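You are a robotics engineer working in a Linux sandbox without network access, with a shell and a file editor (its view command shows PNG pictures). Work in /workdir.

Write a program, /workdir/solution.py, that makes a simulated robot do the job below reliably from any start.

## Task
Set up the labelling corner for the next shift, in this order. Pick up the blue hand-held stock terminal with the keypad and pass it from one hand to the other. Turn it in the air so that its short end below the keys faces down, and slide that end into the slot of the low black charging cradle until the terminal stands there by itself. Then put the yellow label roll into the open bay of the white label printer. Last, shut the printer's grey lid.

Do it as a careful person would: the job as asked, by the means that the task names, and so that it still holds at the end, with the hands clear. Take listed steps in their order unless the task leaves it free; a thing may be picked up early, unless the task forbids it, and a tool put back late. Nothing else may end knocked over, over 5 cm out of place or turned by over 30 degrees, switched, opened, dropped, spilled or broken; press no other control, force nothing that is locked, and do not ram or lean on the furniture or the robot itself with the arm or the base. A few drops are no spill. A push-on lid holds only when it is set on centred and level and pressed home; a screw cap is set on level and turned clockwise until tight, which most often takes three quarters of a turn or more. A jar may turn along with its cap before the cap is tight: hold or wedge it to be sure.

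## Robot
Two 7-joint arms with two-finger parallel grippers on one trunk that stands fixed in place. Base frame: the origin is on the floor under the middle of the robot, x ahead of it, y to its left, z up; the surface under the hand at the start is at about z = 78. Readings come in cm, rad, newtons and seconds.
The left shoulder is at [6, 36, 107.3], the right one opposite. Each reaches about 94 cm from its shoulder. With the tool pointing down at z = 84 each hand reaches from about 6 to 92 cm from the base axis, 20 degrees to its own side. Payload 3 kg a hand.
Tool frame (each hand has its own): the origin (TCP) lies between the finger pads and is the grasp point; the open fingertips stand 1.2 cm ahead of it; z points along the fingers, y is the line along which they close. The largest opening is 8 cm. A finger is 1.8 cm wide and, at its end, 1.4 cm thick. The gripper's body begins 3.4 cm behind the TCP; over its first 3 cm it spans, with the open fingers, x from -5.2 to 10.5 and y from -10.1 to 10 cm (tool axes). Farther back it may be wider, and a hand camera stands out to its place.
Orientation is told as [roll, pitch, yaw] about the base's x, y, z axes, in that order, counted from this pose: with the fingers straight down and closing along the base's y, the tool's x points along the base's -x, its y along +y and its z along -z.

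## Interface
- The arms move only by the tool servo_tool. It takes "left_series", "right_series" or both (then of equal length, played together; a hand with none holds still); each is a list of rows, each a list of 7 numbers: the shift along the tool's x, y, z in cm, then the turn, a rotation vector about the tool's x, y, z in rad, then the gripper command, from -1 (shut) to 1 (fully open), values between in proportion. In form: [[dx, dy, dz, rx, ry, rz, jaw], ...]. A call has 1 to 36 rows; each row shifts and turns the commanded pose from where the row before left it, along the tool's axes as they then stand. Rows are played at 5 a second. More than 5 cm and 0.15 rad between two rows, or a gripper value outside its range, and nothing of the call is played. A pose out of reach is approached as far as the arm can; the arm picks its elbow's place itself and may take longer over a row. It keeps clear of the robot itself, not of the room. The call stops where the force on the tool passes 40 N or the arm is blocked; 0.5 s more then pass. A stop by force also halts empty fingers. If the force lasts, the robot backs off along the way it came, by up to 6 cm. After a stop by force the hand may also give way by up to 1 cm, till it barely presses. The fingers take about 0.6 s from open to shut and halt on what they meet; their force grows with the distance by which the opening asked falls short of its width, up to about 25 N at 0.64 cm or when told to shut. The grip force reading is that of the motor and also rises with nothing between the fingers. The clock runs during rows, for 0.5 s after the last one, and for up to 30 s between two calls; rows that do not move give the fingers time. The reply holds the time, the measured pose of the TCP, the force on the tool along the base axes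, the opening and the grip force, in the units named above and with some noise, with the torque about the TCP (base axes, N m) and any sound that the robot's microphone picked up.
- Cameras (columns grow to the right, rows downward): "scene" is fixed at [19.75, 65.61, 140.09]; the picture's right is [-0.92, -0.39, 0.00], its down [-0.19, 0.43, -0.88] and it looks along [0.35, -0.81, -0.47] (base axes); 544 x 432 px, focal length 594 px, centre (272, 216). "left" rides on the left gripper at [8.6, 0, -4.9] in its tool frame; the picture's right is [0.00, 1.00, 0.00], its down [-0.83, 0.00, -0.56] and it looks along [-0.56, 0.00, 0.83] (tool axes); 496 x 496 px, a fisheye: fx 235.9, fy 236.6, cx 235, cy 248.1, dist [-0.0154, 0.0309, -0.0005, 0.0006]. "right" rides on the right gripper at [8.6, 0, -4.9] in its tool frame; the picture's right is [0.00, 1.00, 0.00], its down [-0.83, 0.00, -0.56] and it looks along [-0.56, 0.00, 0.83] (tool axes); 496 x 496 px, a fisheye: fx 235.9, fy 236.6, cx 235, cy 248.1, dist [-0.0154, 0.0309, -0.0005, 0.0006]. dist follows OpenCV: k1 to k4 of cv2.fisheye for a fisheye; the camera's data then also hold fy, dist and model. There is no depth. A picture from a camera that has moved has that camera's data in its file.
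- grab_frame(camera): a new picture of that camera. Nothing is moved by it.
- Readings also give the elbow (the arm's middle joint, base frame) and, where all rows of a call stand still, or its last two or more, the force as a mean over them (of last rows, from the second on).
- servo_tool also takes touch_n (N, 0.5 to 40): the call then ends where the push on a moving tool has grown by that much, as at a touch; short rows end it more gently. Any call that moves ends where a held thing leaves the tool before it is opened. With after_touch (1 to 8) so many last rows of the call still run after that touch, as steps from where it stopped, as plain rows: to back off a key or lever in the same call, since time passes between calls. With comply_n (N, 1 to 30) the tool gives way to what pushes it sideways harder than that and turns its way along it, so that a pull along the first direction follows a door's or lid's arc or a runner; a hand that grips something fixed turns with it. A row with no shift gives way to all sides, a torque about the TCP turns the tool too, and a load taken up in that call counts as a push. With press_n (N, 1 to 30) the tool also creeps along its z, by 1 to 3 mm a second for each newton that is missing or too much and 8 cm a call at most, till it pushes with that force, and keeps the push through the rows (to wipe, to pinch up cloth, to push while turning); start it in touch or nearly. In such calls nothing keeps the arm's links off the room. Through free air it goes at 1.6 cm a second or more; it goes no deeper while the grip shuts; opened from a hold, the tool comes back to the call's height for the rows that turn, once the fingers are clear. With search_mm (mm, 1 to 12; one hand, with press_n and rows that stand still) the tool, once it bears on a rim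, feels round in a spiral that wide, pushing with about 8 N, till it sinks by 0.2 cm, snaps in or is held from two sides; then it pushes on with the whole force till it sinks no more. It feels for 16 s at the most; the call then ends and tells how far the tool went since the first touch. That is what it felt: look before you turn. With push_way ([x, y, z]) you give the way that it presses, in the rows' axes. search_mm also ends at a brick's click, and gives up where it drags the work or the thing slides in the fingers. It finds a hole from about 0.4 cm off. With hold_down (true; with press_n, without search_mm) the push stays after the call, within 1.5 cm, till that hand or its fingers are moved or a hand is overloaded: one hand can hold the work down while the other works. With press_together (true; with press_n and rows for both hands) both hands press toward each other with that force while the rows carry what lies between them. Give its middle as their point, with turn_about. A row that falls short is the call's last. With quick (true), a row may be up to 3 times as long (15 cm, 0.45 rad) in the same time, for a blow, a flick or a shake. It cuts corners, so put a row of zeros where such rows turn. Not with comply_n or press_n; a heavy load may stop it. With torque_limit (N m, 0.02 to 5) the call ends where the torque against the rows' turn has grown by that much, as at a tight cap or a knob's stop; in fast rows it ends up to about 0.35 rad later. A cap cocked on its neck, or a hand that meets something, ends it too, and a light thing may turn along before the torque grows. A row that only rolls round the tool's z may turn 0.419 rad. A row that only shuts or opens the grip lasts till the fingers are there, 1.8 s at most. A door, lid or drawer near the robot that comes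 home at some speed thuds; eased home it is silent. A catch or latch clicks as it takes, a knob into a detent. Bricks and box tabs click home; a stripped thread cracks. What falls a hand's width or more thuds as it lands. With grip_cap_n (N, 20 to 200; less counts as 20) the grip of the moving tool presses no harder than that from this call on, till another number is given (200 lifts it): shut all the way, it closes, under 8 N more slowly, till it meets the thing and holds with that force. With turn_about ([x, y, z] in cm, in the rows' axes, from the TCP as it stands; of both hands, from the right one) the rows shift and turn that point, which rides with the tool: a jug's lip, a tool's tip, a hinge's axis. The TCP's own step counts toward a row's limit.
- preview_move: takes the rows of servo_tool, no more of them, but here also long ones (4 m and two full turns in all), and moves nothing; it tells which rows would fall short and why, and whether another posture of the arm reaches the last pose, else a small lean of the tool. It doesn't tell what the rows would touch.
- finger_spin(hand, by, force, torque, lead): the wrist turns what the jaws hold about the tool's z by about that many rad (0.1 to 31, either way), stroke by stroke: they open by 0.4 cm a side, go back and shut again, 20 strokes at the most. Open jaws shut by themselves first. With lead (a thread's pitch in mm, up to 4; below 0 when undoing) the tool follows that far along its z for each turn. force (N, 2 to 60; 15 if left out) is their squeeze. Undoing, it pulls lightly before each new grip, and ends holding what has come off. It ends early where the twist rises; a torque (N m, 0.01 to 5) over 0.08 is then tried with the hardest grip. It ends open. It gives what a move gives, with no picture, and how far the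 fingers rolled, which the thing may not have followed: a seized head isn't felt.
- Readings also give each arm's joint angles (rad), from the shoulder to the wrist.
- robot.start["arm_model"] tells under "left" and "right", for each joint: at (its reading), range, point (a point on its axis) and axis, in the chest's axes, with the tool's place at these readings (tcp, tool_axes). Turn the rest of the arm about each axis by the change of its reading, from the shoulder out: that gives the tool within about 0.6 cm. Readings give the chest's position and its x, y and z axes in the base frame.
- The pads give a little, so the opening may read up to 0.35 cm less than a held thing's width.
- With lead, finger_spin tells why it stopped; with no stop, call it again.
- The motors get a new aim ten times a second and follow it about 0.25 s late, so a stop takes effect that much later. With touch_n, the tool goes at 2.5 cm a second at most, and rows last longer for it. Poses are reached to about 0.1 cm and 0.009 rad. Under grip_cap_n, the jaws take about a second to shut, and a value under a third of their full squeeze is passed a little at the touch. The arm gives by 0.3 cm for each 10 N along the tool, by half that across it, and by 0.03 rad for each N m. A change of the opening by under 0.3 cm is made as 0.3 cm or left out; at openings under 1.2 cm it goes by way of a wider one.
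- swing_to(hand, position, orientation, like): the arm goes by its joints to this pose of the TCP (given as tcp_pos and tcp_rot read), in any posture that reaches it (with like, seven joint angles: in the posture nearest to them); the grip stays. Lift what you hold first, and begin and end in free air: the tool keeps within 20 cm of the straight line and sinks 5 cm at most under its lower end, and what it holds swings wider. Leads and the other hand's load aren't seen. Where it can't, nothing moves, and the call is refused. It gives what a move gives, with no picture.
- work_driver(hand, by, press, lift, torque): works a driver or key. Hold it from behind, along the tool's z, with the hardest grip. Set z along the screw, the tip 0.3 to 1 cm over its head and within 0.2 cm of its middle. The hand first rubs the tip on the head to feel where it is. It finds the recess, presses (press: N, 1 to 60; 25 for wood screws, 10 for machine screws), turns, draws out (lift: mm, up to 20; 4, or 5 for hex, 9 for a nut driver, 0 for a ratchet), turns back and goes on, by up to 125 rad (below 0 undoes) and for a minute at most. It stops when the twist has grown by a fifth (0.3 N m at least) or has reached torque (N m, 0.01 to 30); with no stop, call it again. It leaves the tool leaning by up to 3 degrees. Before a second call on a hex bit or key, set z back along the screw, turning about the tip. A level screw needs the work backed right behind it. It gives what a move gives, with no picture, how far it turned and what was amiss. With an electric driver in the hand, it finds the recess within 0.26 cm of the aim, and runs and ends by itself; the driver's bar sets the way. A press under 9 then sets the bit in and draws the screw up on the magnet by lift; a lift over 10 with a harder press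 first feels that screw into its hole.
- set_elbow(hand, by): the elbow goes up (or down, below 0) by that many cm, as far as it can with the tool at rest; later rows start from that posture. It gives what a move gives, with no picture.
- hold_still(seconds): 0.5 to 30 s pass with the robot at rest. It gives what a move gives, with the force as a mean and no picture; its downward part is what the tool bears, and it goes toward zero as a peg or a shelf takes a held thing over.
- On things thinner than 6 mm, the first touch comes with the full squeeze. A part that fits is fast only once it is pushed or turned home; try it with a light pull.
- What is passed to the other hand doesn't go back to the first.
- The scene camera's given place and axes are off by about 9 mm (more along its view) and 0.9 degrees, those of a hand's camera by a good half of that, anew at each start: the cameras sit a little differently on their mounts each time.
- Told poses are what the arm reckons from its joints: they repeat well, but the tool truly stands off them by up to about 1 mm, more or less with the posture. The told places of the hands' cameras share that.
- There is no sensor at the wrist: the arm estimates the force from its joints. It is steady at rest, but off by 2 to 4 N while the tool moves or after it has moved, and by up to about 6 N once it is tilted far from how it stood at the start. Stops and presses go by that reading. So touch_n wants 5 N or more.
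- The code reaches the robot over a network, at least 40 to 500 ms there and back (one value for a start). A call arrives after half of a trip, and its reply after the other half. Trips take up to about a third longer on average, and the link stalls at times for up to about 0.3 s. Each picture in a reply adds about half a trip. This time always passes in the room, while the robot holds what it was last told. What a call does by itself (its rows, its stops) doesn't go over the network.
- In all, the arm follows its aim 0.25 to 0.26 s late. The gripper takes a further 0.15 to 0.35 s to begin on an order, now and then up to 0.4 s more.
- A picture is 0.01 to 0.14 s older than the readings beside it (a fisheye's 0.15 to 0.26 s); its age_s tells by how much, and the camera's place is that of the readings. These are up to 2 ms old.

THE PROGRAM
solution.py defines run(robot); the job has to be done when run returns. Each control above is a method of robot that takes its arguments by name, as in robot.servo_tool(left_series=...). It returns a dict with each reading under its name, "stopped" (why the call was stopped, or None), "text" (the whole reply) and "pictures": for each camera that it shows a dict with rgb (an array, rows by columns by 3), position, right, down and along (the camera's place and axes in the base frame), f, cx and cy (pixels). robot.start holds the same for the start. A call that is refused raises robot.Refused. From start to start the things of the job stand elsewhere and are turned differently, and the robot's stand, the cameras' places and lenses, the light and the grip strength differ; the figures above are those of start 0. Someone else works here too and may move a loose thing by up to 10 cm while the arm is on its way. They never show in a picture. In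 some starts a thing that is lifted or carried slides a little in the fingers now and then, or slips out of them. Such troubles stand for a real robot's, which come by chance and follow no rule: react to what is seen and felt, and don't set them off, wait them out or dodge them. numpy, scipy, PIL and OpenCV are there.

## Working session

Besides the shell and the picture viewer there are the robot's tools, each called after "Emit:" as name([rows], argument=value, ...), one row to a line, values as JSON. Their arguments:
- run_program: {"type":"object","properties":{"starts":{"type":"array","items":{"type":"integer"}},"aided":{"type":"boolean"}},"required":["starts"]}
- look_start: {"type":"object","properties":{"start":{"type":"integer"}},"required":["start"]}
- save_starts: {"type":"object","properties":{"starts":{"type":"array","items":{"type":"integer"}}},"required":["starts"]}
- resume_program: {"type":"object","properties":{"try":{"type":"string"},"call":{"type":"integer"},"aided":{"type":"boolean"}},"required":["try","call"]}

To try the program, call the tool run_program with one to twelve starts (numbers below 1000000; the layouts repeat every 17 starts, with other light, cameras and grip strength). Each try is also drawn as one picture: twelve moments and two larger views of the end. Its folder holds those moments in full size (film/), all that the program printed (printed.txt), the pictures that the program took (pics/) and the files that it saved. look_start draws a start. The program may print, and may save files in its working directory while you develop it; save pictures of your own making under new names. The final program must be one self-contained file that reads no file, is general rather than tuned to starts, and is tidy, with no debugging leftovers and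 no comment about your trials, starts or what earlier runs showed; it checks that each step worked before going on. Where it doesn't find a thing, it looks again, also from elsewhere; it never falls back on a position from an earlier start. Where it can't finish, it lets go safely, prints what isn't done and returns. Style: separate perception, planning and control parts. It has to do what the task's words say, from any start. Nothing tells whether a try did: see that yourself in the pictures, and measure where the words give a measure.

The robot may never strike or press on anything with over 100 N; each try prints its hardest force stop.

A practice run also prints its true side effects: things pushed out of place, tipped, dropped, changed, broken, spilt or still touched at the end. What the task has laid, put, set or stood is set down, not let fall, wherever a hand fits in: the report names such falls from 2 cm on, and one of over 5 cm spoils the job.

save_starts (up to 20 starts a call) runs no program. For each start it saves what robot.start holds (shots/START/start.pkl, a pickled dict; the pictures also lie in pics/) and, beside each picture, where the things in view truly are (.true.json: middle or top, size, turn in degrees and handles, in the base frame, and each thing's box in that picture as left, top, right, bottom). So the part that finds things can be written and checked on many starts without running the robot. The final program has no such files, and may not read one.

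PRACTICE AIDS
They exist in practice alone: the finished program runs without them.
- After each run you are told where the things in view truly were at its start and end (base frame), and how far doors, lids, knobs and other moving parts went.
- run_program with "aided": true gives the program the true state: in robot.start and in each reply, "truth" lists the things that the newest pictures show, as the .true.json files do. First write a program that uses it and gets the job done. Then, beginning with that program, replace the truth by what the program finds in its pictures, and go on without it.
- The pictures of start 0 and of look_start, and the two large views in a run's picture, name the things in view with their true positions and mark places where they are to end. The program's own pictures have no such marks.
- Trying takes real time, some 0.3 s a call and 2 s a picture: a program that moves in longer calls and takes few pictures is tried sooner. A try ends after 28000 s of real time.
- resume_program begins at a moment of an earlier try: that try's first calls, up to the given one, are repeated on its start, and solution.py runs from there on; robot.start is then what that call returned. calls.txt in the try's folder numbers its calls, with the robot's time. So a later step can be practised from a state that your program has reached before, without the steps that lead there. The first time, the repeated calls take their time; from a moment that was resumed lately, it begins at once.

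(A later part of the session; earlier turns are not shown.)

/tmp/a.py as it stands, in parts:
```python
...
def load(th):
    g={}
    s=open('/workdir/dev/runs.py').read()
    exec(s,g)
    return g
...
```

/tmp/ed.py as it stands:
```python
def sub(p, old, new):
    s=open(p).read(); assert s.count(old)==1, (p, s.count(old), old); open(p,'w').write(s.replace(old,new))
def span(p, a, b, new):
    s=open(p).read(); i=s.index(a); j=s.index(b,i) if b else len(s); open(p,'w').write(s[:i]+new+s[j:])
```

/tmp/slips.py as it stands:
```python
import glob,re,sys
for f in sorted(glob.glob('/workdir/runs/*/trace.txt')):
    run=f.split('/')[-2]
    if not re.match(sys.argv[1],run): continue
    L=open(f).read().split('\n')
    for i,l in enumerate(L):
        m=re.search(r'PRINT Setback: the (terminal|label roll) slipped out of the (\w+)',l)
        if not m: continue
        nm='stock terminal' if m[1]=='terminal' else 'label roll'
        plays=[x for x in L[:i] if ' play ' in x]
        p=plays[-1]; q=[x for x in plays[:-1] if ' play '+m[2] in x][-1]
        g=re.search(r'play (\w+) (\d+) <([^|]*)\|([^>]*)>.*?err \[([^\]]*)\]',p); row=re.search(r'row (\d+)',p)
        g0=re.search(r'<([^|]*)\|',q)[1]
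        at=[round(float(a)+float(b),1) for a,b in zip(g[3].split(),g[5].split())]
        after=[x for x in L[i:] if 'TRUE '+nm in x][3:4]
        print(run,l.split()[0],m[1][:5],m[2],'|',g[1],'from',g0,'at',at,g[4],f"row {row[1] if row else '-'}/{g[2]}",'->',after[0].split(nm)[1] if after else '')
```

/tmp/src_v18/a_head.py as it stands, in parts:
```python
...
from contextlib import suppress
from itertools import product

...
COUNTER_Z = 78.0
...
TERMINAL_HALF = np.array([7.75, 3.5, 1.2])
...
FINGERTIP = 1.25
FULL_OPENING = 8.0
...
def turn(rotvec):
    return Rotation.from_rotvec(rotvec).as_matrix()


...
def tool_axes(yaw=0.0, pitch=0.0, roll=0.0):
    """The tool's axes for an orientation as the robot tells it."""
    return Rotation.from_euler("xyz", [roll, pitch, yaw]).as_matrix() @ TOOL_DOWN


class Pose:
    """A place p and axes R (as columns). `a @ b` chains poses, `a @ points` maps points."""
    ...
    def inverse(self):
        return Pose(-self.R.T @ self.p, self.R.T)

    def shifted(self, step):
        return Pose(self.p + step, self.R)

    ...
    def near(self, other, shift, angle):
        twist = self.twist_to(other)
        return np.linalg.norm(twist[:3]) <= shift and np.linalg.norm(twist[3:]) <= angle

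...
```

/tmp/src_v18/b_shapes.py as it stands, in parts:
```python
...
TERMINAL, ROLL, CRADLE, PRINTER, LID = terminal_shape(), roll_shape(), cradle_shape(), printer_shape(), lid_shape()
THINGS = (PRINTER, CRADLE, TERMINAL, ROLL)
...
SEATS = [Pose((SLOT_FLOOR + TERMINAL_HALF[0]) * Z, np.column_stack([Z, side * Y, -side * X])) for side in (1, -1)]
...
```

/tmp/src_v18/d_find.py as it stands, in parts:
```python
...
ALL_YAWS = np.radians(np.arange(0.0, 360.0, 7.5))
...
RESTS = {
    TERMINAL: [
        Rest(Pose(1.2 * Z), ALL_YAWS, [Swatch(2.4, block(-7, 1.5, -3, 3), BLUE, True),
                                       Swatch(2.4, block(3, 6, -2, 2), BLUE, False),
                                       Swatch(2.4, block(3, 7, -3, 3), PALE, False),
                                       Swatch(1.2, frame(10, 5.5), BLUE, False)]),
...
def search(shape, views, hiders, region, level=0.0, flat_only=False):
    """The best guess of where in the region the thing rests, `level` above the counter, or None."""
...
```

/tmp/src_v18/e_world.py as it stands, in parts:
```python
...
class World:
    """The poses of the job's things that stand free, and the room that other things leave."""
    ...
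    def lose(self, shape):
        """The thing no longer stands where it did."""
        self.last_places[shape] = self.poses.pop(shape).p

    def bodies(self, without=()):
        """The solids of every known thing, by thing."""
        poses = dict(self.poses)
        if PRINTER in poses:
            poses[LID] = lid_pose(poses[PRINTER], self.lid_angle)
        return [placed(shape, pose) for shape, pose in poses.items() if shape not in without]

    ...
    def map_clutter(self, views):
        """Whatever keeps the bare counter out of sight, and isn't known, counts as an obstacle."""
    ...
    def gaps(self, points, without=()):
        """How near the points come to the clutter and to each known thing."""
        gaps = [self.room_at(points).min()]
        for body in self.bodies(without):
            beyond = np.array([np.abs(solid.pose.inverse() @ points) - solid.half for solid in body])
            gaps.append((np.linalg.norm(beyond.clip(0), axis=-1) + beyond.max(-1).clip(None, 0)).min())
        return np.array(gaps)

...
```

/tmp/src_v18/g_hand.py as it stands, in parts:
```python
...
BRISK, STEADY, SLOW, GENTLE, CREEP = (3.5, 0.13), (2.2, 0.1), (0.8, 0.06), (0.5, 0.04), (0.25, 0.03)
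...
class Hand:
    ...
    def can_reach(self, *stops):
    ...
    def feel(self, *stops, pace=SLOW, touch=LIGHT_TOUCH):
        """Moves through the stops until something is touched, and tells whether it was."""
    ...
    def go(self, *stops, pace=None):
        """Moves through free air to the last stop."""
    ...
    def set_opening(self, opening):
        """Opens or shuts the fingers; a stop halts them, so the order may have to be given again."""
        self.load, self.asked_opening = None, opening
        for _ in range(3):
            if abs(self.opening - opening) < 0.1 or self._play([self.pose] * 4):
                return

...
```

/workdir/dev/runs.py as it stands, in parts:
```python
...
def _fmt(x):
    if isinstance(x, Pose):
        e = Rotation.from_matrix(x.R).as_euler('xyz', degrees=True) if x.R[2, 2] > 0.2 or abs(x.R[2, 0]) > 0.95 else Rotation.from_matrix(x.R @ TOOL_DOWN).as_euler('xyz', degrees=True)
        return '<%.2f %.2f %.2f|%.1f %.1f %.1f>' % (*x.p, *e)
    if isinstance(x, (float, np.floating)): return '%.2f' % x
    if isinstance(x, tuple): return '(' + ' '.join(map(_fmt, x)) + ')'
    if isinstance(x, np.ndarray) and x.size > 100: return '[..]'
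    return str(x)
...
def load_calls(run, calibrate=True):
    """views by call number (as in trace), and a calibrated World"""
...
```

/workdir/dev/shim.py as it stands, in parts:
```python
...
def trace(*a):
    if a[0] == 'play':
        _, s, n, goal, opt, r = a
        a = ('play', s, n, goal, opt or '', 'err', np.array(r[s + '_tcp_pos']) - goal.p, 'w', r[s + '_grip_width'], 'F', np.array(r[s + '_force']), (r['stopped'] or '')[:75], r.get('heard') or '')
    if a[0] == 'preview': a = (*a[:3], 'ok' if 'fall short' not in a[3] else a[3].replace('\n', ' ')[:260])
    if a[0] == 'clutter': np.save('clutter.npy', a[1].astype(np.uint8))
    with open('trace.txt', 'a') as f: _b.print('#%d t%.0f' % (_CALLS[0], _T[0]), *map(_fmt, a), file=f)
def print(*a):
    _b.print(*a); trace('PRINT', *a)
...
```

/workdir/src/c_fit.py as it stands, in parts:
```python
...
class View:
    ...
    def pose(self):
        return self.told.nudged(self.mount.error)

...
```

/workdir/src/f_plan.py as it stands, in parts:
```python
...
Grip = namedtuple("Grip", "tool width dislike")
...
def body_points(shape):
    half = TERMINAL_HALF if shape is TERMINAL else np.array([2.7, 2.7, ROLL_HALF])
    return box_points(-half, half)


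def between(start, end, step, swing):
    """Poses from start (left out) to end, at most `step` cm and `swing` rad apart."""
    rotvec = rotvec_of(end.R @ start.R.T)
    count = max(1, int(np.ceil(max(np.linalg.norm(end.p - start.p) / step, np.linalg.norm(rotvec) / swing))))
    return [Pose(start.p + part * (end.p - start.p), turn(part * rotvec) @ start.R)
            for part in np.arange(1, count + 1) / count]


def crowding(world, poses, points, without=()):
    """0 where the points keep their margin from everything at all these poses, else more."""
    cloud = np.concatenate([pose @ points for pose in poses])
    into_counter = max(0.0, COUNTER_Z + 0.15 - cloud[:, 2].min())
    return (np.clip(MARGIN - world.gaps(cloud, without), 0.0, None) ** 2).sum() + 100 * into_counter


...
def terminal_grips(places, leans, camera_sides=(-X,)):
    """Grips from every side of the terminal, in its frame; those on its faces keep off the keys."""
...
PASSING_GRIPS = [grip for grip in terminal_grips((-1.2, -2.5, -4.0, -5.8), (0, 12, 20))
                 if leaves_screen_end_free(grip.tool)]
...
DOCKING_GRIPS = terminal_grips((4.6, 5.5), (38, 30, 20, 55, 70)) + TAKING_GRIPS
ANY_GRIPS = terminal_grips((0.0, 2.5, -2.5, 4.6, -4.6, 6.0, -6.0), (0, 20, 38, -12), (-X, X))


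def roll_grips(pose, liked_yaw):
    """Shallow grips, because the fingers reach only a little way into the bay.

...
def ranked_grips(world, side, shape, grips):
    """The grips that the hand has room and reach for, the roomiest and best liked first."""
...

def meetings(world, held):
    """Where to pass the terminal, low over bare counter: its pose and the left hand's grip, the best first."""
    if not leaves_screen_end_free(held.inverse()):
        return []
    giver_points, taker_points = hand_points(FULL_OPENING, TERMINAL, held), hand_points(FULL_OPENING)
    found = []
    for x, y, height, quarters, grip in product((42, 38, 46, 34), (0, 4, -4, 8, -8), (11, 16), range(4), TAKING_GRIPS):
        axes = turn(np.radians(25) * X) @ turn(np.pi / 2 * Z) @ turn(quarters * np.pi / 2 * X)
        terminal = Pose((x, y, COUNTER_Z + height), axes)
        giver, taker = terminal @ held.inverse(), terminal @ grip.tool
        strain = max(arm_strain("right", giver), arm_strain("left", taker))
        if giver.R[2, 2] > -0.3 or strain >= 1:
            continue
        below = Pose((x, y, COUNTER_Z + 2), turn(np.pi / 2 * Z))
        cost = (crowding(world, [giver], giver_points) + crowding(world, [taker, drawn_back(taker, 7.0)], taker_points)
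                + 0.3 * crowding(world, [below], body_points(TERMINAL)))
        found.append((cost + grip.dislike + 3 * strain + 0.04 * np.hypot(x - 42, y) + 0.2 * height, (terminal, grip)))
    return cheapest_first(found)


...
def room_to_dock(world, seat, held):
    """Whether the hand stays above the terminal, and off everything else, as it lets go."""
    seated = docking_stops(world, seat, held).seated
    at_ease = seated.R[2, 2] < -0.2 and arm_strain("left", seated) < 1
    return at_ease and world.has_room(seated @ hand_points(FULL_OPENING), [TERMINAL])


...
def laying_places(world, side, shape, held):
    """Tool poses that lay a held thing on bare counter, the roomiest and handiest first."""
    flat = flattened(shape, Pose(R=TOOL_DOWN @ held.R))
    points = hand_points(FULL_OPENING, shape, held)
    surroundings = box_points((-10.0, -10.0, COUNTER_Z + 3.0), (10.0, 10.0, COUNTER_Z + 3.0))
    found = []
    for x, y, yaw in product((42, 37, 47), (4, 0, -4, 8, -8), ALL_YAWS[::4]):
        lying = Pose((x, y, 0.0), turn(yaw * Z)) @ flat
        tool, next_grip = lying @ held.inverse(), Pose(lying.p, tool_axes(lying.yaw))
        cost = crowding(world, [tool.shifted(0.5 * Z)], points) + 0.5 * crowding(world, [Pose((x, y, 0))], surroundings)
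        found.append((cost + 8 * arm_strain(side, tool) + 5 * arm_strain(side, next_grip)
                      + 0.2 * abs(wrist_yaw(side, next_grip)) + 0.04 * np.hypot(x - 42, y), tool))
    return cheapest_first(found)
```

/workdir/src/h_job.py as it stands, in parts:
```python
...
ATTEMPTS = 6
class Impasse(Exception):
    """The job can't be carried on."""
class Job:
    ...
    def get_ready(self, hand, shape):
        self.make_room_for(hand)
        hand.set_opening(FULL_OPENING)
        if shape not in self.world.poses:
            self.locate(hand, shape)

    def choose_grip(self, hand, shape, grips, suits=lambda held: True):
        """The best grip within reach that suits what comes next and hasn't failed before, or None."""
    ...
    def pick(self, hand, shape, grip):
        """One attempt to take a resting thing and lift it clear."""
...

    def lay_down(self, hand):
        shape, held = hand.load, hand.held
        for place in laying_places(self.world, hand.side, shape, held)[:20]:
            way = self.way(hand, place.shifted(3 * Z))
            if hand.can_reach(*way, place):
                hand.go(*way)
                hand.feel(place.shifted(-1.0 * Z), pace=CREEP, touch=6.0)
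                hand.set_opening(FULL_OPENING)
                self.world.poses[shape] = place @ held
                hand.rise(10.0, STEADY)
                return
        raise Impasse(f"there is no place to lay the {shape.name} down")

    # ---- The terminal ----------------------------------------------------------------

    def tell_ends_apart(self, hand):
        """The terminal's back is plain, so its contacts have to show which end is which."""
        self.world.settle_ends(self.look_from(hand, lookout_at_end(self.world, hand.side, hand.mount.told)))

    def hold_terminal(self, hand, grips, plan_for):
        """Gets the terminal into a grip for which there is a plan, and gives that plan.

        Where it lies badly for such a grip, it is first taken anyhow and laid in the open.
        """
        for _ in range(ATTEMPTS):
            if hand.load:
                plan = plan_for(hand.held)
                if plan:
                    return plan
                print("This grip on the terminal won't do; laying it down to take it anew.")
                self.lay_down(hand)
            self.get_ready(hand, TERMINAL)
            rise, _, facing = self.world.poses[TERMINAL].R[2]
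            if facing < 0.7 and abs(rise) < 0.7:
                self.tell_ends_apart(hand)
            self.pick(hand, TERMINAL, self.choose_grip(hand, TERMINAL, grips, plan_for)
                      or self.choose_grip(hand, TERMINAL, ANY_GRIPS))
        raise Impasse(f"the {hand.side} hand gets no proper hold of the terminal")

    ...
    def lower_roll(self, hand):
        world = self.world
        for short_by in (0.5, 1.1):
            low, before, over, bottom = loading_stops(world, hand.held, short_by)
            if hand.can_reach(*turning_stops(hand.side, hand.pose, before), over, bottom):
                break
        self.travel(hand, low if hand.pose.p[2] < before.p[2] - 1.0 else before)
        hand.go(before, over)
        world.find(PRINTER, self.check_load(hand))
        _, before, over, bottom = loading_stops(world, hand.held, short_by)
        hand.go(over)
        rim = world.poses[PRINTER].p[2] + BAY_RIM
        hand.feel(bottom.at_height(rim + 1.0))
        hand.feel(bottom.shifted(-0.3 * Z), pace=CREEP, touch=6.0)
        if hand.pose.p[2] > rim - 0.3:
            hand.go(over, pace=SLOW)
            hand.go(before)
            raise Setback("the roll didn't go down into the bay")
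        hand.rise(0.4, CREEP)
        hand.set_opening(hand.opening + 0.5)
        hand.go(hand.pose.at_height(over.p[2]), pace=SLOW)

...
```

View /workdir/runs/020_start62/film.png

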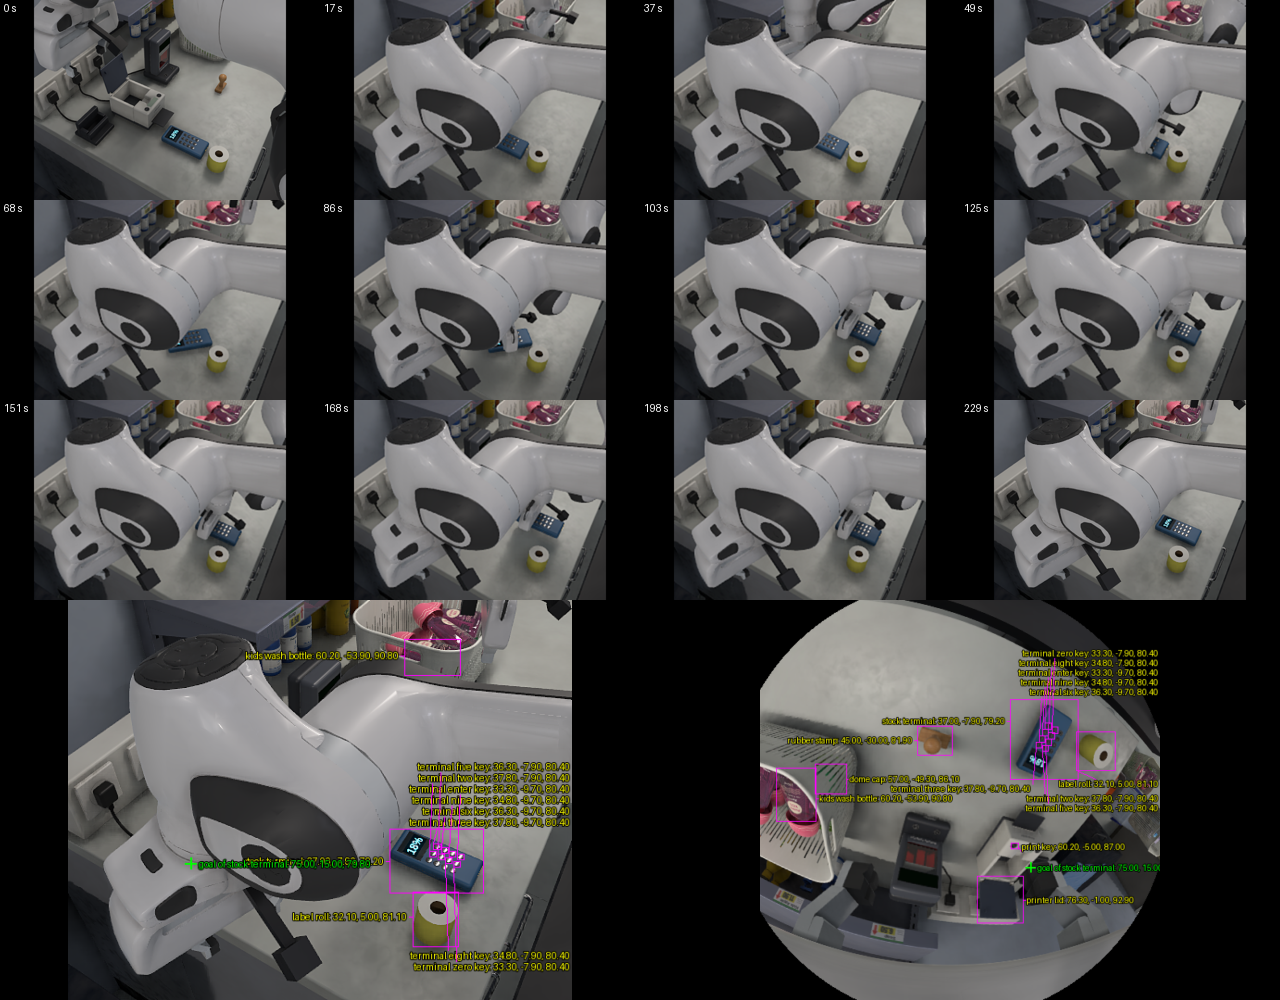

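```bash
cd /workdir; python - <<'E'
exec(open('/tmp/ed.py').read())
p='src/e_world.py'
sub(p,'''    def bodies(self, without=()):''','''    def supposing(self, shape, pose):
        """The world as it would be with the thing at this pose."""
        world = copy(self)
        world.poses = {**self.poses, shape: pose}
        return world

    def bodies(self, without=()):''')
p='src/a_head.py'
sub(p,"from itertools import product","from copy import copy\nfrom itertools import chain, product")
p='src/f_plan.py'
sub(p,'"""Tool poses that lay a held thing on bare counter, the roomiest and handiest first."""','"""Poses in which a held thing can be laid on bare counter, the roomiest and handiest first."""')
sub(p,"+ 0.04 * np.hypot(x - 42, y), tool))","+ 0.04 * np.hypot(x - 42, y), lying))")
p='src/h_job.py'
span(p,"    def lay_down(self, hand):","    # ---- The terminal",'''    def lay_down(self, hand, suits=lambda lying: True):
        """Lays the held thing on bare counter, if it can be in a pose that suits what comes next."""
        shape, held = hand.load, hand.held
        places = laying_places(self.world, hand.side, shape, held)[:40]
        for lying in chain(filter(suits, places), places):
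            tool = lying @ held.inverse()
            way = self.way(hand, tool.shifted(3 * Z))
            if hand.can_reach(*way, tool):
                hand.go(*way)
                hand.feel(tool.shifted(-1.0 * Z), pace=CREEP, touch=6.0)
                hand.set_opening(FULL_OPENING)
                self.world.poses[shape] = lying
                hand.rise(10.0, STEADY)
                return
        raise Impasse(f"there is no place to lay the {shape.name} down")

''')
span(p,'''        for _ in range(ATTEMPTS):
            if hand.load:
                plan = plan_for(hand.held)''','''        raise Impasse(f"the {hand.side} hand gets no proper hold of the terminal")''','''        awkward = []

        def handy(lying):
            return (not any(lying.near(pose, 3.0, 0.3) for pose in awkward)
                    and ranked_grips(self.world.supposing(TERMINAL, lying), hand.side, TERMINAL, grips))

        for _ in range(ATTEMPTS):
            if hand.load:
                plan = plan_for(hand.held)
                if plan:
                    return plan
                print("This grip on the terminal won't do; laying it down to take it anew.")
                self.lay_down(hand, handy)
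            self.get_ready(hand, TERMINAL)
            rise, _, facing = self.world.poses[TERMINAL].R[2]
            if facing < 0.7 and abs(rise) < 0.7:
                self.tell_ends_apart(hand)
            grip = self.choose_grip(hand, TERMINAL, grips, plan_for)
            if grip is None:
                awkward.append(self.world.poses[TERMINAL])
            self.pick(hand, TERMINAL, grip or self.choose_grip(hand, TERMINAL, ANY_GRIPS))
''')
E
./build.sh dev; cat dev/runs.py | head -40; ls runs | sed -n 1,200p | tr '\n' ' '
```

```text
1890 solution.py
exec(open('/workdir/dev/data.py').read())
VERB=[False]
def _fmt(x):
    if isinstance(x, Pose):
        e = Rotation.from_matrix(x.R).as_euler('xyz', degrees=True) if x.R[2, 2] > 0.2 or abs(x.R[2, 0]) > 0.95 else Rotation.from_matrix(x.R @ TOOL_DOWN).as_euler('xyz', degrees=True)
        return '<%.2f %.2f %.2f|%.1f %.1f %.1f>' % (*x.p, *e)
    if isinstance(x, (float, np.floating)): return '%.2f' % x
    if isinstance(x, tuple): return '(' + ' '.join(map(_fmt, x)) + ')'
    if isinstance(x, np.ndarray) and x.size > 100: return '[..]'
    return str(x)
def P(*a): print(*map(_fmt,a))
def trace(*a):
    if VERB[0]: P(*a)
def load_calls(run, calibrate=True):
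    """views by call number (as in trace), and a calibrated World"""
    log=pickle.load(open(f'/workdir/runs/{run}/calls.pkl','rb'))
    st=log[0][2]; M={c:Mount(st['pictures'][c],tcp(st,c)) for c in HANDS}
    V={}; n=0; last=st
    for name,kw,r in log[1:]:
        if isinstance(r,str): continue
        n+=1
        if name=='grab_frame':
            c=kw['camera']
            if c=='scene': continue
            pic=r['pictures'][c]; v=View(pic,M[c],tcp(last,c),last[c+'_grip_width']); v.cam=c; v.rgb=pic['rgb']; v.st=last; v.n=n
            v.truth={t['name']:t for t in (r.get('truth') or [])}
            V[n]=v
        elif 'left_tcp_pos' in r: last=r
    w=World(); ov=list(V.values())[:7]
    if calibrate:
        for c in HANDS: seat_camera([v for v in ov if v.cam==c])
        w.take_stock(ov)
    return V,w
002_start0 003_start0 004_start0 005_start1 005_start11 005_start13 005_start14 005_start2 005_start7 006_start0 007_start13 007_start15 007_start2 007_start5 008_start13 008_start15 008_start8 009_start8 010_start11 010_start4 010_start8 011_start1 011_start10 011_start12 011_start13 011_start14 011_start16 011_start3 011_start6 011_start7 011_start9 012_start13 012_start16 012_start7 013_start10 013_start12 013_start14 013_start7 014_start17 014_start18 014_start19 014_start20 014_start21 014_start22 014_start23 014_start24 015_start19 015_start25 015_start26 015_start27 015_start28 015_start29 015_start30 015_start31 015_start32 015_start33 016_start25 017_start25 018_start28 018_start34 018_start35 018_start36 018_start37 018_start38 018_start39 018_start40 019_start41 019_start45 019_start48 019_start56 020_start58 020_start62 020_start65 020_start73 
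```

```bash
cd /workdir; cat dev/data.py | head -20; nproc; cat > /tmp/worlds.py <<'E'
exec(open('/workdir/dev/runs.py').read())
from multiprocessing import Pool
runs={}
for r in sorted(os.listdir('/workdir/runs')):
    if r[:3] in('014','015','018','019','020'): runs[int(r.split('start')[1])%17]=r
def f(k):
    V,w=load_calls(runs[k]); vs=list(V.values())
    w.map_clutter(vs[:8] if vs[7].cam=='left' else vs[:7])
    return k,({s.name:(p.p,p.R) for s,p in w.poses.items()},w.room.astype(np.float32))
with Pool(4) as p: out=dict(p.map(f,sorted(runs)))
pickle.dump(out,open('/tmp/worlds.pkl','wb'))
for k in sorted(out): print(k,runs[k],{n:p[0][:2].round(0).tolist() for n,p in out[k][0].items()})
E
time python /tmp/worlds.py
```

```text
import sys,pickle,glob,os
sys.path.insert(0,'/workdir/dev')
src=''.join(open(f).read() for f in sorted(glob.glob('/workdir/src/[a-z]_*.py')))
exec(compile(src,'solution','exec'),globals())
import json
np.set_printoptions(precision=2,suppress=True,linewidth=200)
def tcp(st,c): return Pose(st[c+'_tcp_pos'],tool_axes(*st[c+'_tcp_rot'][::-1]))
def load(run,cams=('left','right'),settled=None):
    M={}; out=[]
    settled=settled if settled is not None else not run.startswith(('003','004','005'))
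    for e in pickle.load(open(f'/workdir/runs/{run}/log.pkl','rb')):
        c=e['cam']
        if c not in cams: continue
        st=e['st']; pic=e['reply']['pictures'][c]
        tool=tcp(st,c)
        if c not in M: M[c]=Mount(pic,tool)
        if not settled:
            M[c].told=Pose([8.6,0,-4.9],np.array([[0,1,0],[-0.8265,0,-0.563],[-0.563,0,0.8265]]).T)
            cam=Mount(pic,Pose()).told; tool=cam@M[c].told.inverse()
        v=View(pic,M[c],tool,st[c+'_grip_width']); v.cam=c; v.rgb=pic['rgb']; v.tag=e['tag']; v.st=st
2
0 018_start34 {'printer': [70.0, -1.0], 'cradle': [75.0, 15.0], 'terminal': [45.0, 3.0], 'label roll': [49.0, -21.0]}
1 018_start35 {'printer': [70.0, -1.0], 'cradle': [75.0, 15.0], 'terminal': [45.0, 3.0], 'label roll': [37.0, -33.0]}
2 018_start36 {'printer': [70.0, -1.0], 'cradle': [75.0, 15.0], 'terminal': [45.0, 3.0], 'label roll': [25.0, -9.0]}
3 018_start37 {'printer': [70.0, -1.0], 'cradle': [75.0, 15.0], 'terminal': [45.0, 3.0], 'label roll': [36.0, -12.0]}
4 018_start38 {'printer': [70.0, -1.0], 'cradle': [75.0, 15.0], 'terminal': [45.0, 3.0], 'label roll': [29.0, -31.0]}
5 020_start73 {'printer': [70.0, -1.0], 'cradle': [75.0, 15.0], 'terminal': [45.0, 3.0], 'label roll': [29.0, 5.0]}
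6 018_start40 {'printer': [70.0, -1.0], 'cradle': [75.0, 15.0], 'terminal': [45.0, 3.0], 'label roll': [25.0, -5.0]}
7 020_start58 {'printer': [75.0, -1.0], 'cradle': [80.0, 15.0], 'terminal': [50.0, 3.0], 'label roll': [45.0, -10.0]}
8 015_start25 {'printer': [70.0, -6.0], 'cradle': [75.0, 10.0], 'terminal': [45.0, -2.0], 'label roll': [24.0, -24.0]}
9 015_start26 {'printer': [70.0, -1.0], 'cradle': [75.0, 15.0], 'label roll': [46.0, -16.0], 'terminal': [45.0, 3.0]}
10 015_start27 {'printer': [70.0, -1.0], 'cradle': [75.0, 15.0], 'terminal': [45.0, 3.0], 'label roll': [39.0, -25.0]}
11 020_start62 {'printer': [70.0, -1.0], 'cradle': [75.0, 15.0], 'terminal': [45.0, 3.0], 'label roll': [32.0, 5.0]}
12 015_start29 {'printer': [70.0, -1.0], 'cradle': [75.0, 15.0], 'terminal': [45.0, 3.0], 'label roll': [24.0, -22.0]}
13 015_start30 {'printer': [75.0, 4.0], 'cradle': [80.0, 20.0], 'terminal': [50.0, 8.0], 'label roll': [63.0, -26.0]}
14 020_start65 {'printer': [70.0, -1.0], 'cradle': [75.0, 15.0], 'terminal': [45.0, 3.0], 'label roll': [59.0, -29.0]}
15 015_start32 {'printer': [75.0, 4.0], 'cradle': [80.0, 20.0], 'terminal': [50.0, 8.0], 'label roll': [64.0, -19.0]}
16 015_start33 {'printer': [70.0, -1.0], 'cradle': [75.0, 15.0], 'terminal': [45.0, 3.0], 'label roll': [53.0, -23.0]}
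real	2m5.862s
user	4m0.298s
sys	0m4.482s
```

```bash
cd /workdir; cat > dev/mc.py <<'E'
exec(open('/workdir/dev/runs.py').read())
from multiprocessing import Pool
import time
W=pickle.load(open('/tmp/worlds.pkl','rb'))
def world(k):
    w=World(); names={s.name:s for s in THINGS}
    w.poses={names[n]:Pose(*p) for n,p in W[k][0].items()}; w.room=W[k][1]; return w
def suits(w,side,held):
    if side=='right': return bool(meetings(w,held))
    return any(room_to_dock(w,s,held) for s in SEATS)
def direct(w,side):
    grips=PASSING_GRIPS if side=='right' else DOCKING_GRIPS
    for g in ranked_grips(w,side,TERMINAL,grips)[:20]:
        if suits(w,side,g.tool.inverse()): return g
def trial(a):
    k,seed=a; rng=np.random.default_rng(seed*17+k); w=world(k); side=('right','left')[seed%2]
    off=w.poses[TERMINAL].p-[44.75,3,79.2]
    while True:
        r=rng.choice(5,p=[.45,.3,.1,.1,.05])
        x,y=(rng.uniform(36,52),rng.uniform(-10,10)) if side=='right' else (rng.uniform(36,66),rng.uniform(-8,18))
        pose=Pose([x+off[0],y+off[1],COUNTER_Z],turn(rng.uniform(0,6.28)*Z))@RESTS[TERMINAL][r].pose
        if (w.gaps(pose@body_points(TERMINAL),[TERMINAL])[1:]>0.1).all(): break
    w.poses[TERMINAL]=pose; grips=PASSING_GRIPS if side=='right' else DOCKING_GRIPS
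    info=f'L{k} {side} rest{r} {_fmt(pose)}'
    for n in range(3):
        if direct(w,side): return n,info
        gs=ranked_grips(w,side,TERMINAL,ANY_GRIPS)
        if not gs: return 'nogrip',info
        held=gs[0].tool.inverse(); aw=w.poses[TERMINAL]; w.lose(TERMINAL)
        if suits(w,side,held): return n,info
        t=time.time()
        places=laying_places(w,side,TERMINAL,held)[:40]
        for i,l in enumerate(places):
            if not l.near(aw,3,.3) and ranked_grips(w.supposing(TERMINAL,l),side,TERMINAL,grips): break
        else: l=places[0]; i='none'
        info+=f' -> #{i} {_fmt(l)} ({time.time()-t:.0f}s)'
        w.poses[TERMINAL]=l
    return 'loop',info
if __name__=='__main__':
    N=int(sys.argv[1]); Ls=[int(x) for x in sys.argv[2:]] or range(17)
    with Pool(2) as p: out=p.map(trial,[(k,s) for k in Ls for s in range(N)],chunksize=2)
    from collections import Counter
    print(Counter(o[0] for o in out))
    for o in out:
        if o[0] not in (0,1) or '#none' in o[1]: print(*o)
    print([o[1][-60:] for o in out if o[0]==1][:6])
E
export OMP_NUM_THREADS=1 OPENBLAS_NUM_THREADS=1; time python dev/mc.py 12
```

```text
Counter({0: 133, 1: 67, 'nogrip': 4})
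nogrip L8 right rest0 <51.64 -8.65 79.20|0.0 0.0 -76.3>
nogrip L10 left rest0 <56.55 9.39 79.20|0.0 0.0 -142.4>
nogrip L12 left rest1 <53.98 5.85 79.20|0.0 0.0 -126.4>
nogrip L14 left rest0 <51.48 1.78 79.20|0.0 0.0 82.3>
['0|0.0 0.0 -125.7> -> #0 <37.00 0.00 79.20|0.0 0.0 -0.0> (1s)', '.0 0.0 -99.9> -> #0 <37.00 0.00 81.50|-90.0 0.0 -180.0> (1s)', '20|0.0 0.0 45.3> -> #0 <37.00 0.00 79.20|0.0 0.0 180.0> (1s)', '.0 0.0 128.2> -> #0 <37.00 0.00 81.50|-90.0 0.0 -180.0> (1s)', '20|0.0 0.0 109.3> -> #0 <37.00 0.00 79.20|0.0 0.0 -0.0> (0s)', '20|0.0 0.0 84.4> -> #0 <37.00 0.00 79.20|0.0 0.0 180.0> (1s)']
multiprocessing/pool.py:48: UserWarning: Gimbal lock detected. Setting third angle to zero since it is not possible to uniquely determine all angles.
  return list(map(*args))
multiprocessing/pool.py:48: UserWarning: Gimbal lock detected. Setting third angle to zero since it is not possible to uniquely determine all angles.
  return list(map(*args))

real	1m16.005s
user	2m28.152s
sys	0m0.148s
```

Emit:
resume_program(try="020_start62", call=48, aided=true)

```text
start 62: the program ran to its end; ended at 339 s after 180 calls; force stops 1, the hardest at 40 N; side effects: none; picture: runs/021_start62/film.png
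truly, at the start (base frame, cm): stock terminal middle [44.8, 3.0, 79.2], turned -90.0 degrees; charging cradle well top [75.0, 15.0, 79.8], turned -90.0 degrees; label roll middle [32.1, 5.0, 81.1], turned 91.0 degrees; printer roll bay top [69.7, -1.0, 79.4], turned -90.0 degrees; printer lid middle [76.3, -1.0, 92.9], turned to 100.0 degrees (shut 0.0, open 100.0); print key middle [60.2, -5.0, 87.0], slid to -0.0 (shut 0.0, open 0.2); printer power key middle [60.2, 3.0, 87.0], slid to -0.0 (shut 0.0, open 0.2); price checker middle [71.0, -25.0, 88.0], turned -90.0 degrees; price checker power key middle [67.2, -22.2, 81.2], slid to -0.0 (shut 0.0, open 0.2); rubber stamp middle [45.0, -30.0, 81.9], turned -90.0 degrees; charging cradle middle [75.0, 15.0, 81.8], turned -90.0 degrees; price checker clear key middle [67.2, -27.8, 81.2], slid to -0.0 (shut 0.0, open 0.2); label printer middle [64.5, -1.0, 82.9], turned -90.0 degrees
truly, at the end (base frame, cm): stock terminal middle [75.0, 14.8, 87.5], turned -89.0 degrees; charging cradle well top [75.0, 15.0, 79.8], turned -90.0 degrees; printer lid middle [69.7, -1.0, 87.4], turned to -0.0 degrees (shut 0.0, open 100.0); rubber stamp middle [45.0, -30.0, 81.9], turned -90.0 degrees; dome cap middle [57.0, -49.3, 86.1], turned 88.0 degrees; kids wash bottle middle [60.2, -53.9, 90.8], turned -87.0 degrees; print key middle [60.2, -5.0, 87.0], slid to -0.0 (shut 0.0, open 0.2); price checker middle [71.0, -25.0, 88.0], turned -90.0 degrees; price checker clear key middle [67.2, -27.8, 81.2], slid to -0.0 (shut 0.0, open 0.2); price checker power key middle [67.2, -22.2, 81.2], slid to -0.0 (shut 0.0, open 0.2); kids wash bottle middle [64.5, -49.5, 86.1], turned 88.0 degrees; dome cap middle [67.7, -53.5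, 91.1], turned -87.0 degrees; kids wash bottle middle [61.7, -51.1, 81.2], turned -100.0 degrees; terminal one key middle [73.8, 16.6, 88.4], slid to -0.0 (shut 0.0, open 0.2); terminal four key middle [73.8, 16.6, 86.9], slid to -0.0 (shut 0.0, open 0.2); terminal two key middle [73.8, 14.8, 88.4], slid to -0.0 (shut 0.0, open 0.2)
truly, parts that move: printer lid turns from 0 (shut) to 100 (open) degrees: 100 at the start, -0 to 100 on the way, -0 at the end; print key slides from 0 (shut) to 2 (open) mm: -0 at the start, -0 to -0 on the way, -0 at the end; printer power key slides from 0 (shut) to 2 (open) mm: -0 at the start, -0 to -0 on the way, -0 at the end; price checker power key slides from 0 (shut) to 2 (open) mm: -0 at the start, -0 to -0 on the way, -0 at the end; price checker clear key slides from 0 (shut) to 2 (open) mm: -0 at the start, -0 to -0 on the way, -0 at the end; terminal one key slides from 0 (shut) to 2 (open) mm: -0 at the start, -0 to -0 on the way, -0 at the end; terminal four key slides from 0 (shut) to 2 (open) mm: -0 at the start, -0 to -0 on the way, -0 at the end; terminal seven key slides from 0 (shut) to 2 (open) mm: -0 at the start, -0 to -0 on the way, -0 at the end
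This grip on the terminal won't do; laying it down to take it anew.
Setback: the terminal slipped out of the left hand; trying again.
Done: the terminal stands in its cradle, the roll is in the printer and the lid is shut.
```

```bash
cd /workdir; grep "TRUE label" runs/021_start62/trace.txt | tail -1; grep -i "stopped in" runs/021_start62/trace.txt | cut -c1-200 | tail -4; python /tmp/slips.py '0' | grep "termi left" | sed 's/ termi left | left from//' | cut -c1-150
```

```text
#177 t339    TRUE label roll [69.2, -1.0, 82.5] 91.00 0
#124 t260 play left 13 <74.43 14.81 92.13|-0.1 -70.3 0.7> {'touch_n': 8.0} err [0.   0.02 0.9 ] w 6.98 F [-2.2  1.9  2.6] stopped in row 13 (left hand): the force on the tool changed by as much as  
#154 t303 play right 14 <69.36 -1.03 84.56|0.1 -0.1 -0.1> {'touch_n': 6.0} err [ 0.   -0.04  1.58] w 6.19 F [-1.   0.9  2.1] stopped in row 9 (right hand): the force on the tool changed by as much as 
#156 t305 play right 4 <69.37 -1.05 86.59|0.0 0.0 0.2>  err [ 0.    0.02 -0.01] w 6.70 F [-0.6  0.6  0.3] stopped in row 1 (right hand): the force on the tool passed its limit at 40 
#167 t327 play right 14 <64.70 -1.02 88.02|0.1 -0.1 -0.1> {'touch_n': 8.0} err [0.1  0.13 1.04] w 0.00 F [-2.1  1.   3.3] stopped in row 12 (right hand): the force on the tool changed by as much as cl
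008_start13 #58 42.03 4.88 96.09 at [44.7, 7.4, 100.2] 0.0 0.0 -89.8 row 6/22 ->  [52.9, -8.0, 79.3] 73.00 90
011_start13 #62 42.06 4.25 91.04 at [57.8, 19.9, 100.8] 0.0 -0.0 -89.9 row 25/27 ->  [55.7, 8.1, 81.5] 170.00 90
011_start14 #55 38.03 0.77 91.25 at [45.5, 7.7, 93.1] 0.0 -0.0 -90.0 row 10/19 ->  [43.4, 0.7, 79.2] -58.00 90
011_start16 #59 52.90 15.06 95.13 at [62.7, 15.0, 99.0] 0.0 -0.0 -89.8 row 5/9 ->  [51.0, 16.7, 79.3] -91.00 90
011_start7 #61 33.95 4.27 90.95 at [57.7, 14.6, 95.3] 0.0 -0.0 -89.3 row 25/25 ->  [65.3, 16.2, 79.4] -123.00 90
012_start16 #108 42.06 0.71 91.22 at [50.0, 11.2, 98.3] 0.0 -0.0 -90.1 row 18/25 ->  [47.5, 0.4, 79.2] -171.00 90
012_start16 #141 46.61 6.22 79.93 at [46.6, 6.2, 84.4] 0.0 0.0 -81.0 row 3/3 ->  [47.6, 0.1, 79.2] -171.00 90
012_start16 #177 46.71 5.88 84.21 at [38.3, 2.7, 86.6] 0.0 -1.2 0.0 row 11/19 ->  [44.2, -0.8, 79.2] -138.00 90
012_start16 #211 44.29 -0.81 79.71 at [44.3, -0.8, 84.1] -0.1 0.3 -48.4 row 3/3 ->  [44.2, -0.8, 79.2] -138.00 90
012_start16 #244 44.33 -0.83 79.74 at [44.3, -0.8, 84.2] 0.0 -0.2 -48.1 row 3/3 ->  [44.3, -0.4, 79.2] -138.00 90
012_start16 #300 41.61 0.04 84.17 at [44.7, 4.3, 87.2] -0.0 -70.8 -0.1 row 5/16 ->  [40.3, 2.4, 79.2] -87.00 90
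014_start19 #120 42.08 0.80 91.21 at [48.9, 9.8, 93.7] 0.0 -0.0 -90.3 row 12/19 ->  [47.7, 3.3, 79.2] -52.00 90
014_start19 #177 52.41 15.13 94.62 at [64.6, 15.1, 98.7] -0.0 -51.4 -0.2 row 7/9 ->  [48.8, 49.6, 19.9] 61.00 90
014_start21 #109 37.92 -3.21 91.42 at [46.3, 6.6, 93.5] 0.1 -0.0 -89.9 row 11/19 ->  [44.1, -0.9, 79.2] -47.00 90
014_start23 #75 53.30 14.86 95.45 at [71.2, 14.9, 99.6] 0.1 -0.4 -90.1 row 9/9 ->  [56.6, 15.1, 79.3] -115.00 90
014_start23 #117 52.59 14.95 95.60 at [68.3, 14.9, 99.6] -0.1 -59.6 -0.0 row 8/9 ->  [66.1, 18.0, 81.5] 25.00 90
015_start25 #87 52.91 9.97 92.86 at [70.3, 9.9, 97.2] 0.1 -0.0 -90.0 row 10/10 ->  [67.5, 8.2, 85.7] -91.00 0
019_start48 #69 42.10 0.72 91.26 at [44.6, 4.0, 92.0] 0.1 -0.0 -89.9 row 5/19 ->  [43.0, -4.1, 79.2] 14.00 90
021_start62 #80 52.93 14.93 94.39 at [70.6, 14.8, 98.1] 0.1 -0.0 -89.9 row 9/9 ->  [67.0, 13.9, 85.7] -89.00 0
```

```bash
cd /workdir; grep -H "passed its limit" runs/01[4-9]*/trace.txt runs/02*/trace.txt | sed 's/trace.txt://; s/runs\///' | cut -c1-150; grep -n "^#15[1-8] " runs/021_start62/trace.txt | grep -v "TRUE stock\|preview" | cut -c1-170; python - <<'E'
import pickle
log=pickle.load(open('/workdir/runs/021_start62/calls.pkl','rb'))
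for name,kw,r in log[1:]:
    if isinstance(r,dict) and 'passed its limit' in str(r.get('stopped')): print(r['stopped']); print(r['text'][:900])
E
```

```text
015_start26/#118 t210 play right 14 <64.74 -0.98 88.06|0.0 -0.1 -0.1> {'touch_n': 8.0} err [0.06 0.03 0.9 ] w 0.03 F [ 0.2 -0.6  1.4] stopped in row 1
015_start29/#116 t178 play right 6 <64.81 -1.00 89.41|0.2 0.2 -0.0> {'press_n': 14.0} err [ 0.   -0.06 -0.45] w 0.03 F [-0.5 -2.9  2.1] stopped in row
015_start30/#118 t187 play right 6 <69.90 4.08 89.49|0.2 0.3 -0.7> {'press_n': 14.0} err [-0.08  0.03 -0.43] w 0.00 F [-1.2 -1.3  0.4] stopped in row 
021_start62/#156 t305 play right 4 <69.37 -1.05 86.59|0.0 0.0 0.2>  err [ 0.    0.02 -0.01] w 6.70 F [-0.6  0.6  0.3] stopped in row 1 (right hand): t
458:#151 t296    TRUE label roll [69.2, -1.0, 91.7] 91.00 0
459:#151 t296 in hand label roll 1 0.99 [-0.02 -0.    0.01 -0.    0.   -0.  ]
460:#151 t296 accept? printer 1 0.77 <69.76 -1.02 77.98|0.1 -0.1 -0.1>
462:#152 t297    TRUE label roll [69.3, -0.9, 91.7] 91.00 0
463:#152 t297 play right 1 <69.36 -1.03 94.26|0.1 -0.1 -0.1>  err [ 0.09  0.01 -0.03] w 6.19 F [-1.1  1.3 -0.1]  
465:#153 t300    TRUE label roll [69.2, -0.9, 85.6] 91.00 0
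466:#153 t300 play right 8 <69.36 -1.03 87.98|0.1 -0.1 -0.1> {'touch_n': 8.0} err [-0.03  0.03  0.07] w 6.19 F [ 1.1 -1.   2.3]  
468:#154 t303    TRUE label roll [69.2, -1.0, 83.6] 91.00 0
469:#154 t303 play right 14 <69.36 -1.03 84.56|0.1 -0.1 -0.1> {'touch_n': 6.0} err [ 0.   -0.04  1.58] w 6.19 F [-1.   0.9  2.1] stopped in row 9 (right hand): the force 
471:#155 t304    TRUE label roll [69.2, -1.0, 84.1] 91.00 0
472:#155 t304 play right 2 <69.36 -1.07 86.54|0.0 0.0 0.2>  err [0.01 0.02 0.05] w 6.19 F [-0.2  0.5 -1.1]  
474:#156 t305    TRUE label roll [69.2, -1.0, 82.5] 91.00 0
475:#156 t305 play right 4 <69.37 -1.05 86.59|0.0 0.0 0.2>  err [ 0.    0.02 -0.01] w 6.70 F [-0.6  0.6  0.3] stopped in row 1 (right hand): the force on the tool passed 
477:#157 t307    TRUE label roll [69.2, -1.0, 82.5] 91.00 0
478:#157 t307 play right 10 <69.37 -1.03 94.26|0.1 0.0 0.2>  err [-0.02 -0.06  0.01] w 6.70 F [0.4 0.1 0.1]  
480:#158 t308    TRUE label roll [69.2, -1.0, 82.5] 91.00 0
481:#158 t308 play right 1 <69.74 -1.04 96.98|0.1 -0.1 -0.1>  err [ 0.    0.08 -0.05] w 6.70 F [-0.3 -1.3  1.9]  
stopped in row 1 (right hand): the force on the tool passed its limit at 40 N (the readings are from after the stop); the commanded pose is now the measured one
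t: 304.7
left_tcp_pos: [43.9, 35.96, 112.04]
left_tcp_rot: [0.002, -0.003, -0.346]
left_force: [-1.0, -0.9, 1.7]
left_mean force: [-0.97, -0.81, 1.69]
left_ft_torque: [-0.1, -0.15, -0.01]
left_grip_width: 7.99
left_grasp_force: 0.2
left_joint angles: [2.155, 0.843, -2.358, 2.454, 0.569, 1.389, -0.859]
left_elbow: [0.0, 16.3, 132.7]
right_tcp_pos: [69.37, -1.03, 86.58]
right_tcp_rot: [0.002, 0.0, 0.004]
right_force: [-0.6, 0.6, 0.3]
right_mean force: [-0.71, -0.04, -0.02]
right_ft_torque: [-0.1, -0.24, -0.05]
right_grip_width: 6.7
right_grasp_force: 0.1
right_joint angles: [0.161, 0.838, 0.452, 1.433, -0.407, 0.963, 0.712]
right_elbow: [33.49, -27.89, 122.89]
right joints allow a turn about the tool's z of: [1.92, -4.538]
chest position: [-0.0, -0.0, 107.3]
chest axes: [[1.0, 0.0, 0.0], [0.0, 1.0, 0.0], [0.0, 0.0, 1.0]]
stops so far: 1, the hardest at 40 N
stopped in row 1 (right hand): t
```

```bash
cd /workdir; cat > /tmp/drop.py <<'E'
import glob,re,sys
for f in sorted(glob.glob('/workdir/runs/*/trace.txt')):
    run=f.split('/')[-2]
    if not re.match(sys.argv[1],run): continue
    L=open(f).read().split('\n')
    for i,l in enumerate(L):
        if "{'touch_n': 6.0}" in l and re.search(r'<(69|70|74|75|68|73)\.',l):
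            n=int(l.split()[0][1:])
            z=[re.search(r'\[([^\]]*)\]',x)[1].split(',')[2] for k in (0,1,2) for x in L if x.startswith(f'#{n+k} ') and 'TRUE label' in x]
            g=re.search(r'<([^|]*)\|.*?err \[([^\]]*)\]',l); tz=float(g[1].split()[2])+float(g[2].split()[2])
            print(run[4:],'tcp %.2f'%tz,*z,end=' | ')
E
python /tmp/drop.py '01[5-9]|02'
```

```text
start19 tcp 85.91  83.4  83.8  82.5 | start26 tcp 85.84  83.4  83.7  82.5 | start27 tcp 85.91  83.5  83.8  82.5 | start29 tcp 86.08  83.7  84.2  82.5 | start30 tcp 86.02  83.6  84.0  82.5 | start31 tcp 86.10  83.6  84.0  82.5 | start32 tcp 85.99  83.5  83.9  82.5 | start33 tcp 86.03  83.5  83.8  82.5 | start25 tcp 85.68  83.5  83.8  82.5 | start28 tcp 86.01  83.5  83.9  82.5 | start34 tcp 85.86  83.4  83.8  82.5 | start35 tcp 85.85  83.4  83.7  82.5 | start36 tcp 85.90  83.4  83.8  82.5 | start37 tcp 86.01  83.5  83.9  82.5 | start38 tcp 85.88  83.6  84.0  82.5 | start39 tcp 85.91  83.4  83.8  82.5 | start40 tcp 85.96  83.6  83.9  82.5 | start41 tcp 85.98  83.5  83.9  82.5 | start45 tcp 86.00  83.5  83.9  82.5 | start48 tcp 85.93  83.3  83.4  83.8 | start56 tcp 85.99  83.5  83.8  82.5 | start58 tcp 86.02  83.8  84.2  82.5 | start65 tcp 86.05  83.8  84.2  82.5 | start73 tcp 86.02  83.4  83.8  82.5 | start62 tcp 86.14  83.6  84.1  82.5 | 
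```

```bash
cd /workdir; python - <<'E'
exec(open('/tmp/ed.py').read())
sub('src/h_job.py',"hand.set_opening(hand.opening + 0.5)","hand.set_opening(hand.opening + 0.4)")
E
cat > /tmp/mc2.py <<'E'
import sys; sys.argv=['x']
__name__='m'
exec(open('/workdir/dev/mc.py').read())
__name__='__main__'
import warnings; warnings.simplefilter('ignore')
EXTRA={'neg22':terminal_grips((4.6,-4.6,6.0,-6.0),(-22,),(-X,X)),'lean55':terminal_grips((4.6,-4.6,6.0,-6.0),(55,70),(-X,X)),'end6.8':terminal_grips((6.8,-6.8),(0,20,38,-12),(-X,X))}
def trial(a):
    k,seed=a; rng=np.random.default_rng(seed*17+k+999); w=world(k); side='left'
    off=w.poses[TERMINAL].p-[44.75,3,79.2]
    while True:
        r=rng.choice(5,p=[.45,.35,.08,.08,.04])
        x,y=rng.uniform(46,70),rng.uniform(-8,19)
        pose=Pose([x+off[0],y+off[1],COUNTER_Z],turn(rng.uniform(0,6.28)*Z))@RESTS[TERMINAL][r].pose
        if (w.gaps(pose@body_points(TERMINAL),[TERMINAL])[1:]>0.1).all(): break
    w.poses[TERMINAL]=pose
    if ranked_grips(w,side,TERMINAL,ANY_GRIPS) or ranked_grips(w,side,TERMINAL,DOCKING_GRIPS): return None
    return f'L{k} rest{r} {_fmt(pose.shifted(-off))} '+' '.join(n for n,g in EXTRA.items() if ranked_grips(w,side,TERMINAL,g))+(' RIGHT' if ranked_grips(w,'right',TERMINAL,ANY_GRIPS) else '')
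from multiprocessing import Pool
with Pool(2) as p: out=p.map(trial,[(k,s) for k in (0,7,8,11,13) for s in range(60)],chunksize=4)
print(len(out)); print(*[o for o in out if o],sep='\n')
E
export OMP_NUM_THREADS=1 OPENBLAS_NUM_THREADS=1; time python /tmp/mc2.py
```

```text
300
L0 rest0 <60.34 10.05 79.21|0.0 0.0 23.7> 
L0 rest0 <52.48 -1.92 79.21|0.0 0.0 -89.4> 
L7 rest1 <50.54 -2.43 79.19|0.0 0.0 -89.8> 
L7 rest0 <48.02 -6.81 79.19|0.0 0.0 141.0> 
L8 rest0 <51.85 3.33 79.16|0.0 0.0 -106.5>  RIGHT
L13 rest1 <51.81 -0.66 79.16|0.0 0.0 103.1> neg22 end6.8 RIGHT
L13 rest0 <53.32 -5.28 79.16|0.0 0.0 108.2>  RIGHT
real	1m52.199s
user	3m37.330s
sys	0m0.190s
```

```bash
cd /workdir; cp -r src /tmp/src_v21; python - <<'E'
exec(open('/tmp/ed.py').read())
p='src/f_plan.py'
sub(p,'''(0, 20, 38, -12), (-X, X))
''','''(0, 20, 38, -12), (-X, X))
# Shut fingertips just over the screen, or over the back behind it.
FINGER_RESTS = [Grip(Pose(R=face) @ Pose([4.4, 0.0, TERMINAL_HALF[2] + FINGERTIP + 0.5], tool_axes(yaw)), 0.0, 0.0)
                for face, yaw in product((np.eye(3), turn(np.pi * X)), ALL_YAWS[::2])]
''')
sub(p,'''def meetings(world, held):''','''def way_into_the_open(world):
    """The shift along the counter that takes the terminal farthest from other things."""
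    pose, points = world.poses[TERMINAL].shifted(0.5 * Z), body_points(TERMINAL)
    shifts = [turn(yaw * Z) @ (7.0 * X) for yaw in ALL_YAWS[::2]]
    return min(shifts, key=lambda shift: crowding(world, between(pose, pose.shifted(shift), 2.0, 1.0), points, [TERMINAL])
               + 0.1 * np.linalg.norm((pose.p + shift - OPEN_COUNTER)[:2]))


def meetings(world, held):''')
E
grep -n "42" src/f_plan.py src/h_job.py
```

```text
src/f_plan.py:17:             station((42, 12, 106), 0, 20), station((48, 0, 106), -30, 10)],
src/f_plan.py:21:PARKING = {"left": station((44, 36, 112), -20), "right": station((42, -28, 112), 20)}
src/f_plan.py:231:    for x, y, height, quarters, grip in product((42, 38, 46, 34), (0, 4, -4, 8, -8), (11, 16), range(4), TAKING_GRIPS):
src/f_plan.py:241:        found.append((cost + grip.dislike + 3 * strain + 0.04 * np.hypot(x - 42, y) + 0.2 * height, (terminal, grip)))
src/f_plan.py:302:    for x, y, yaw in product((42, 37, 47), (4, 0, -4, 8, -8), ALL_YAWS[::4]):
src/f_plan.py:307:                      + 0.2 * abs(wrist_yaw(side, next_grip)) + 0.04 * np.hypot(x - 42, y), lying))
```

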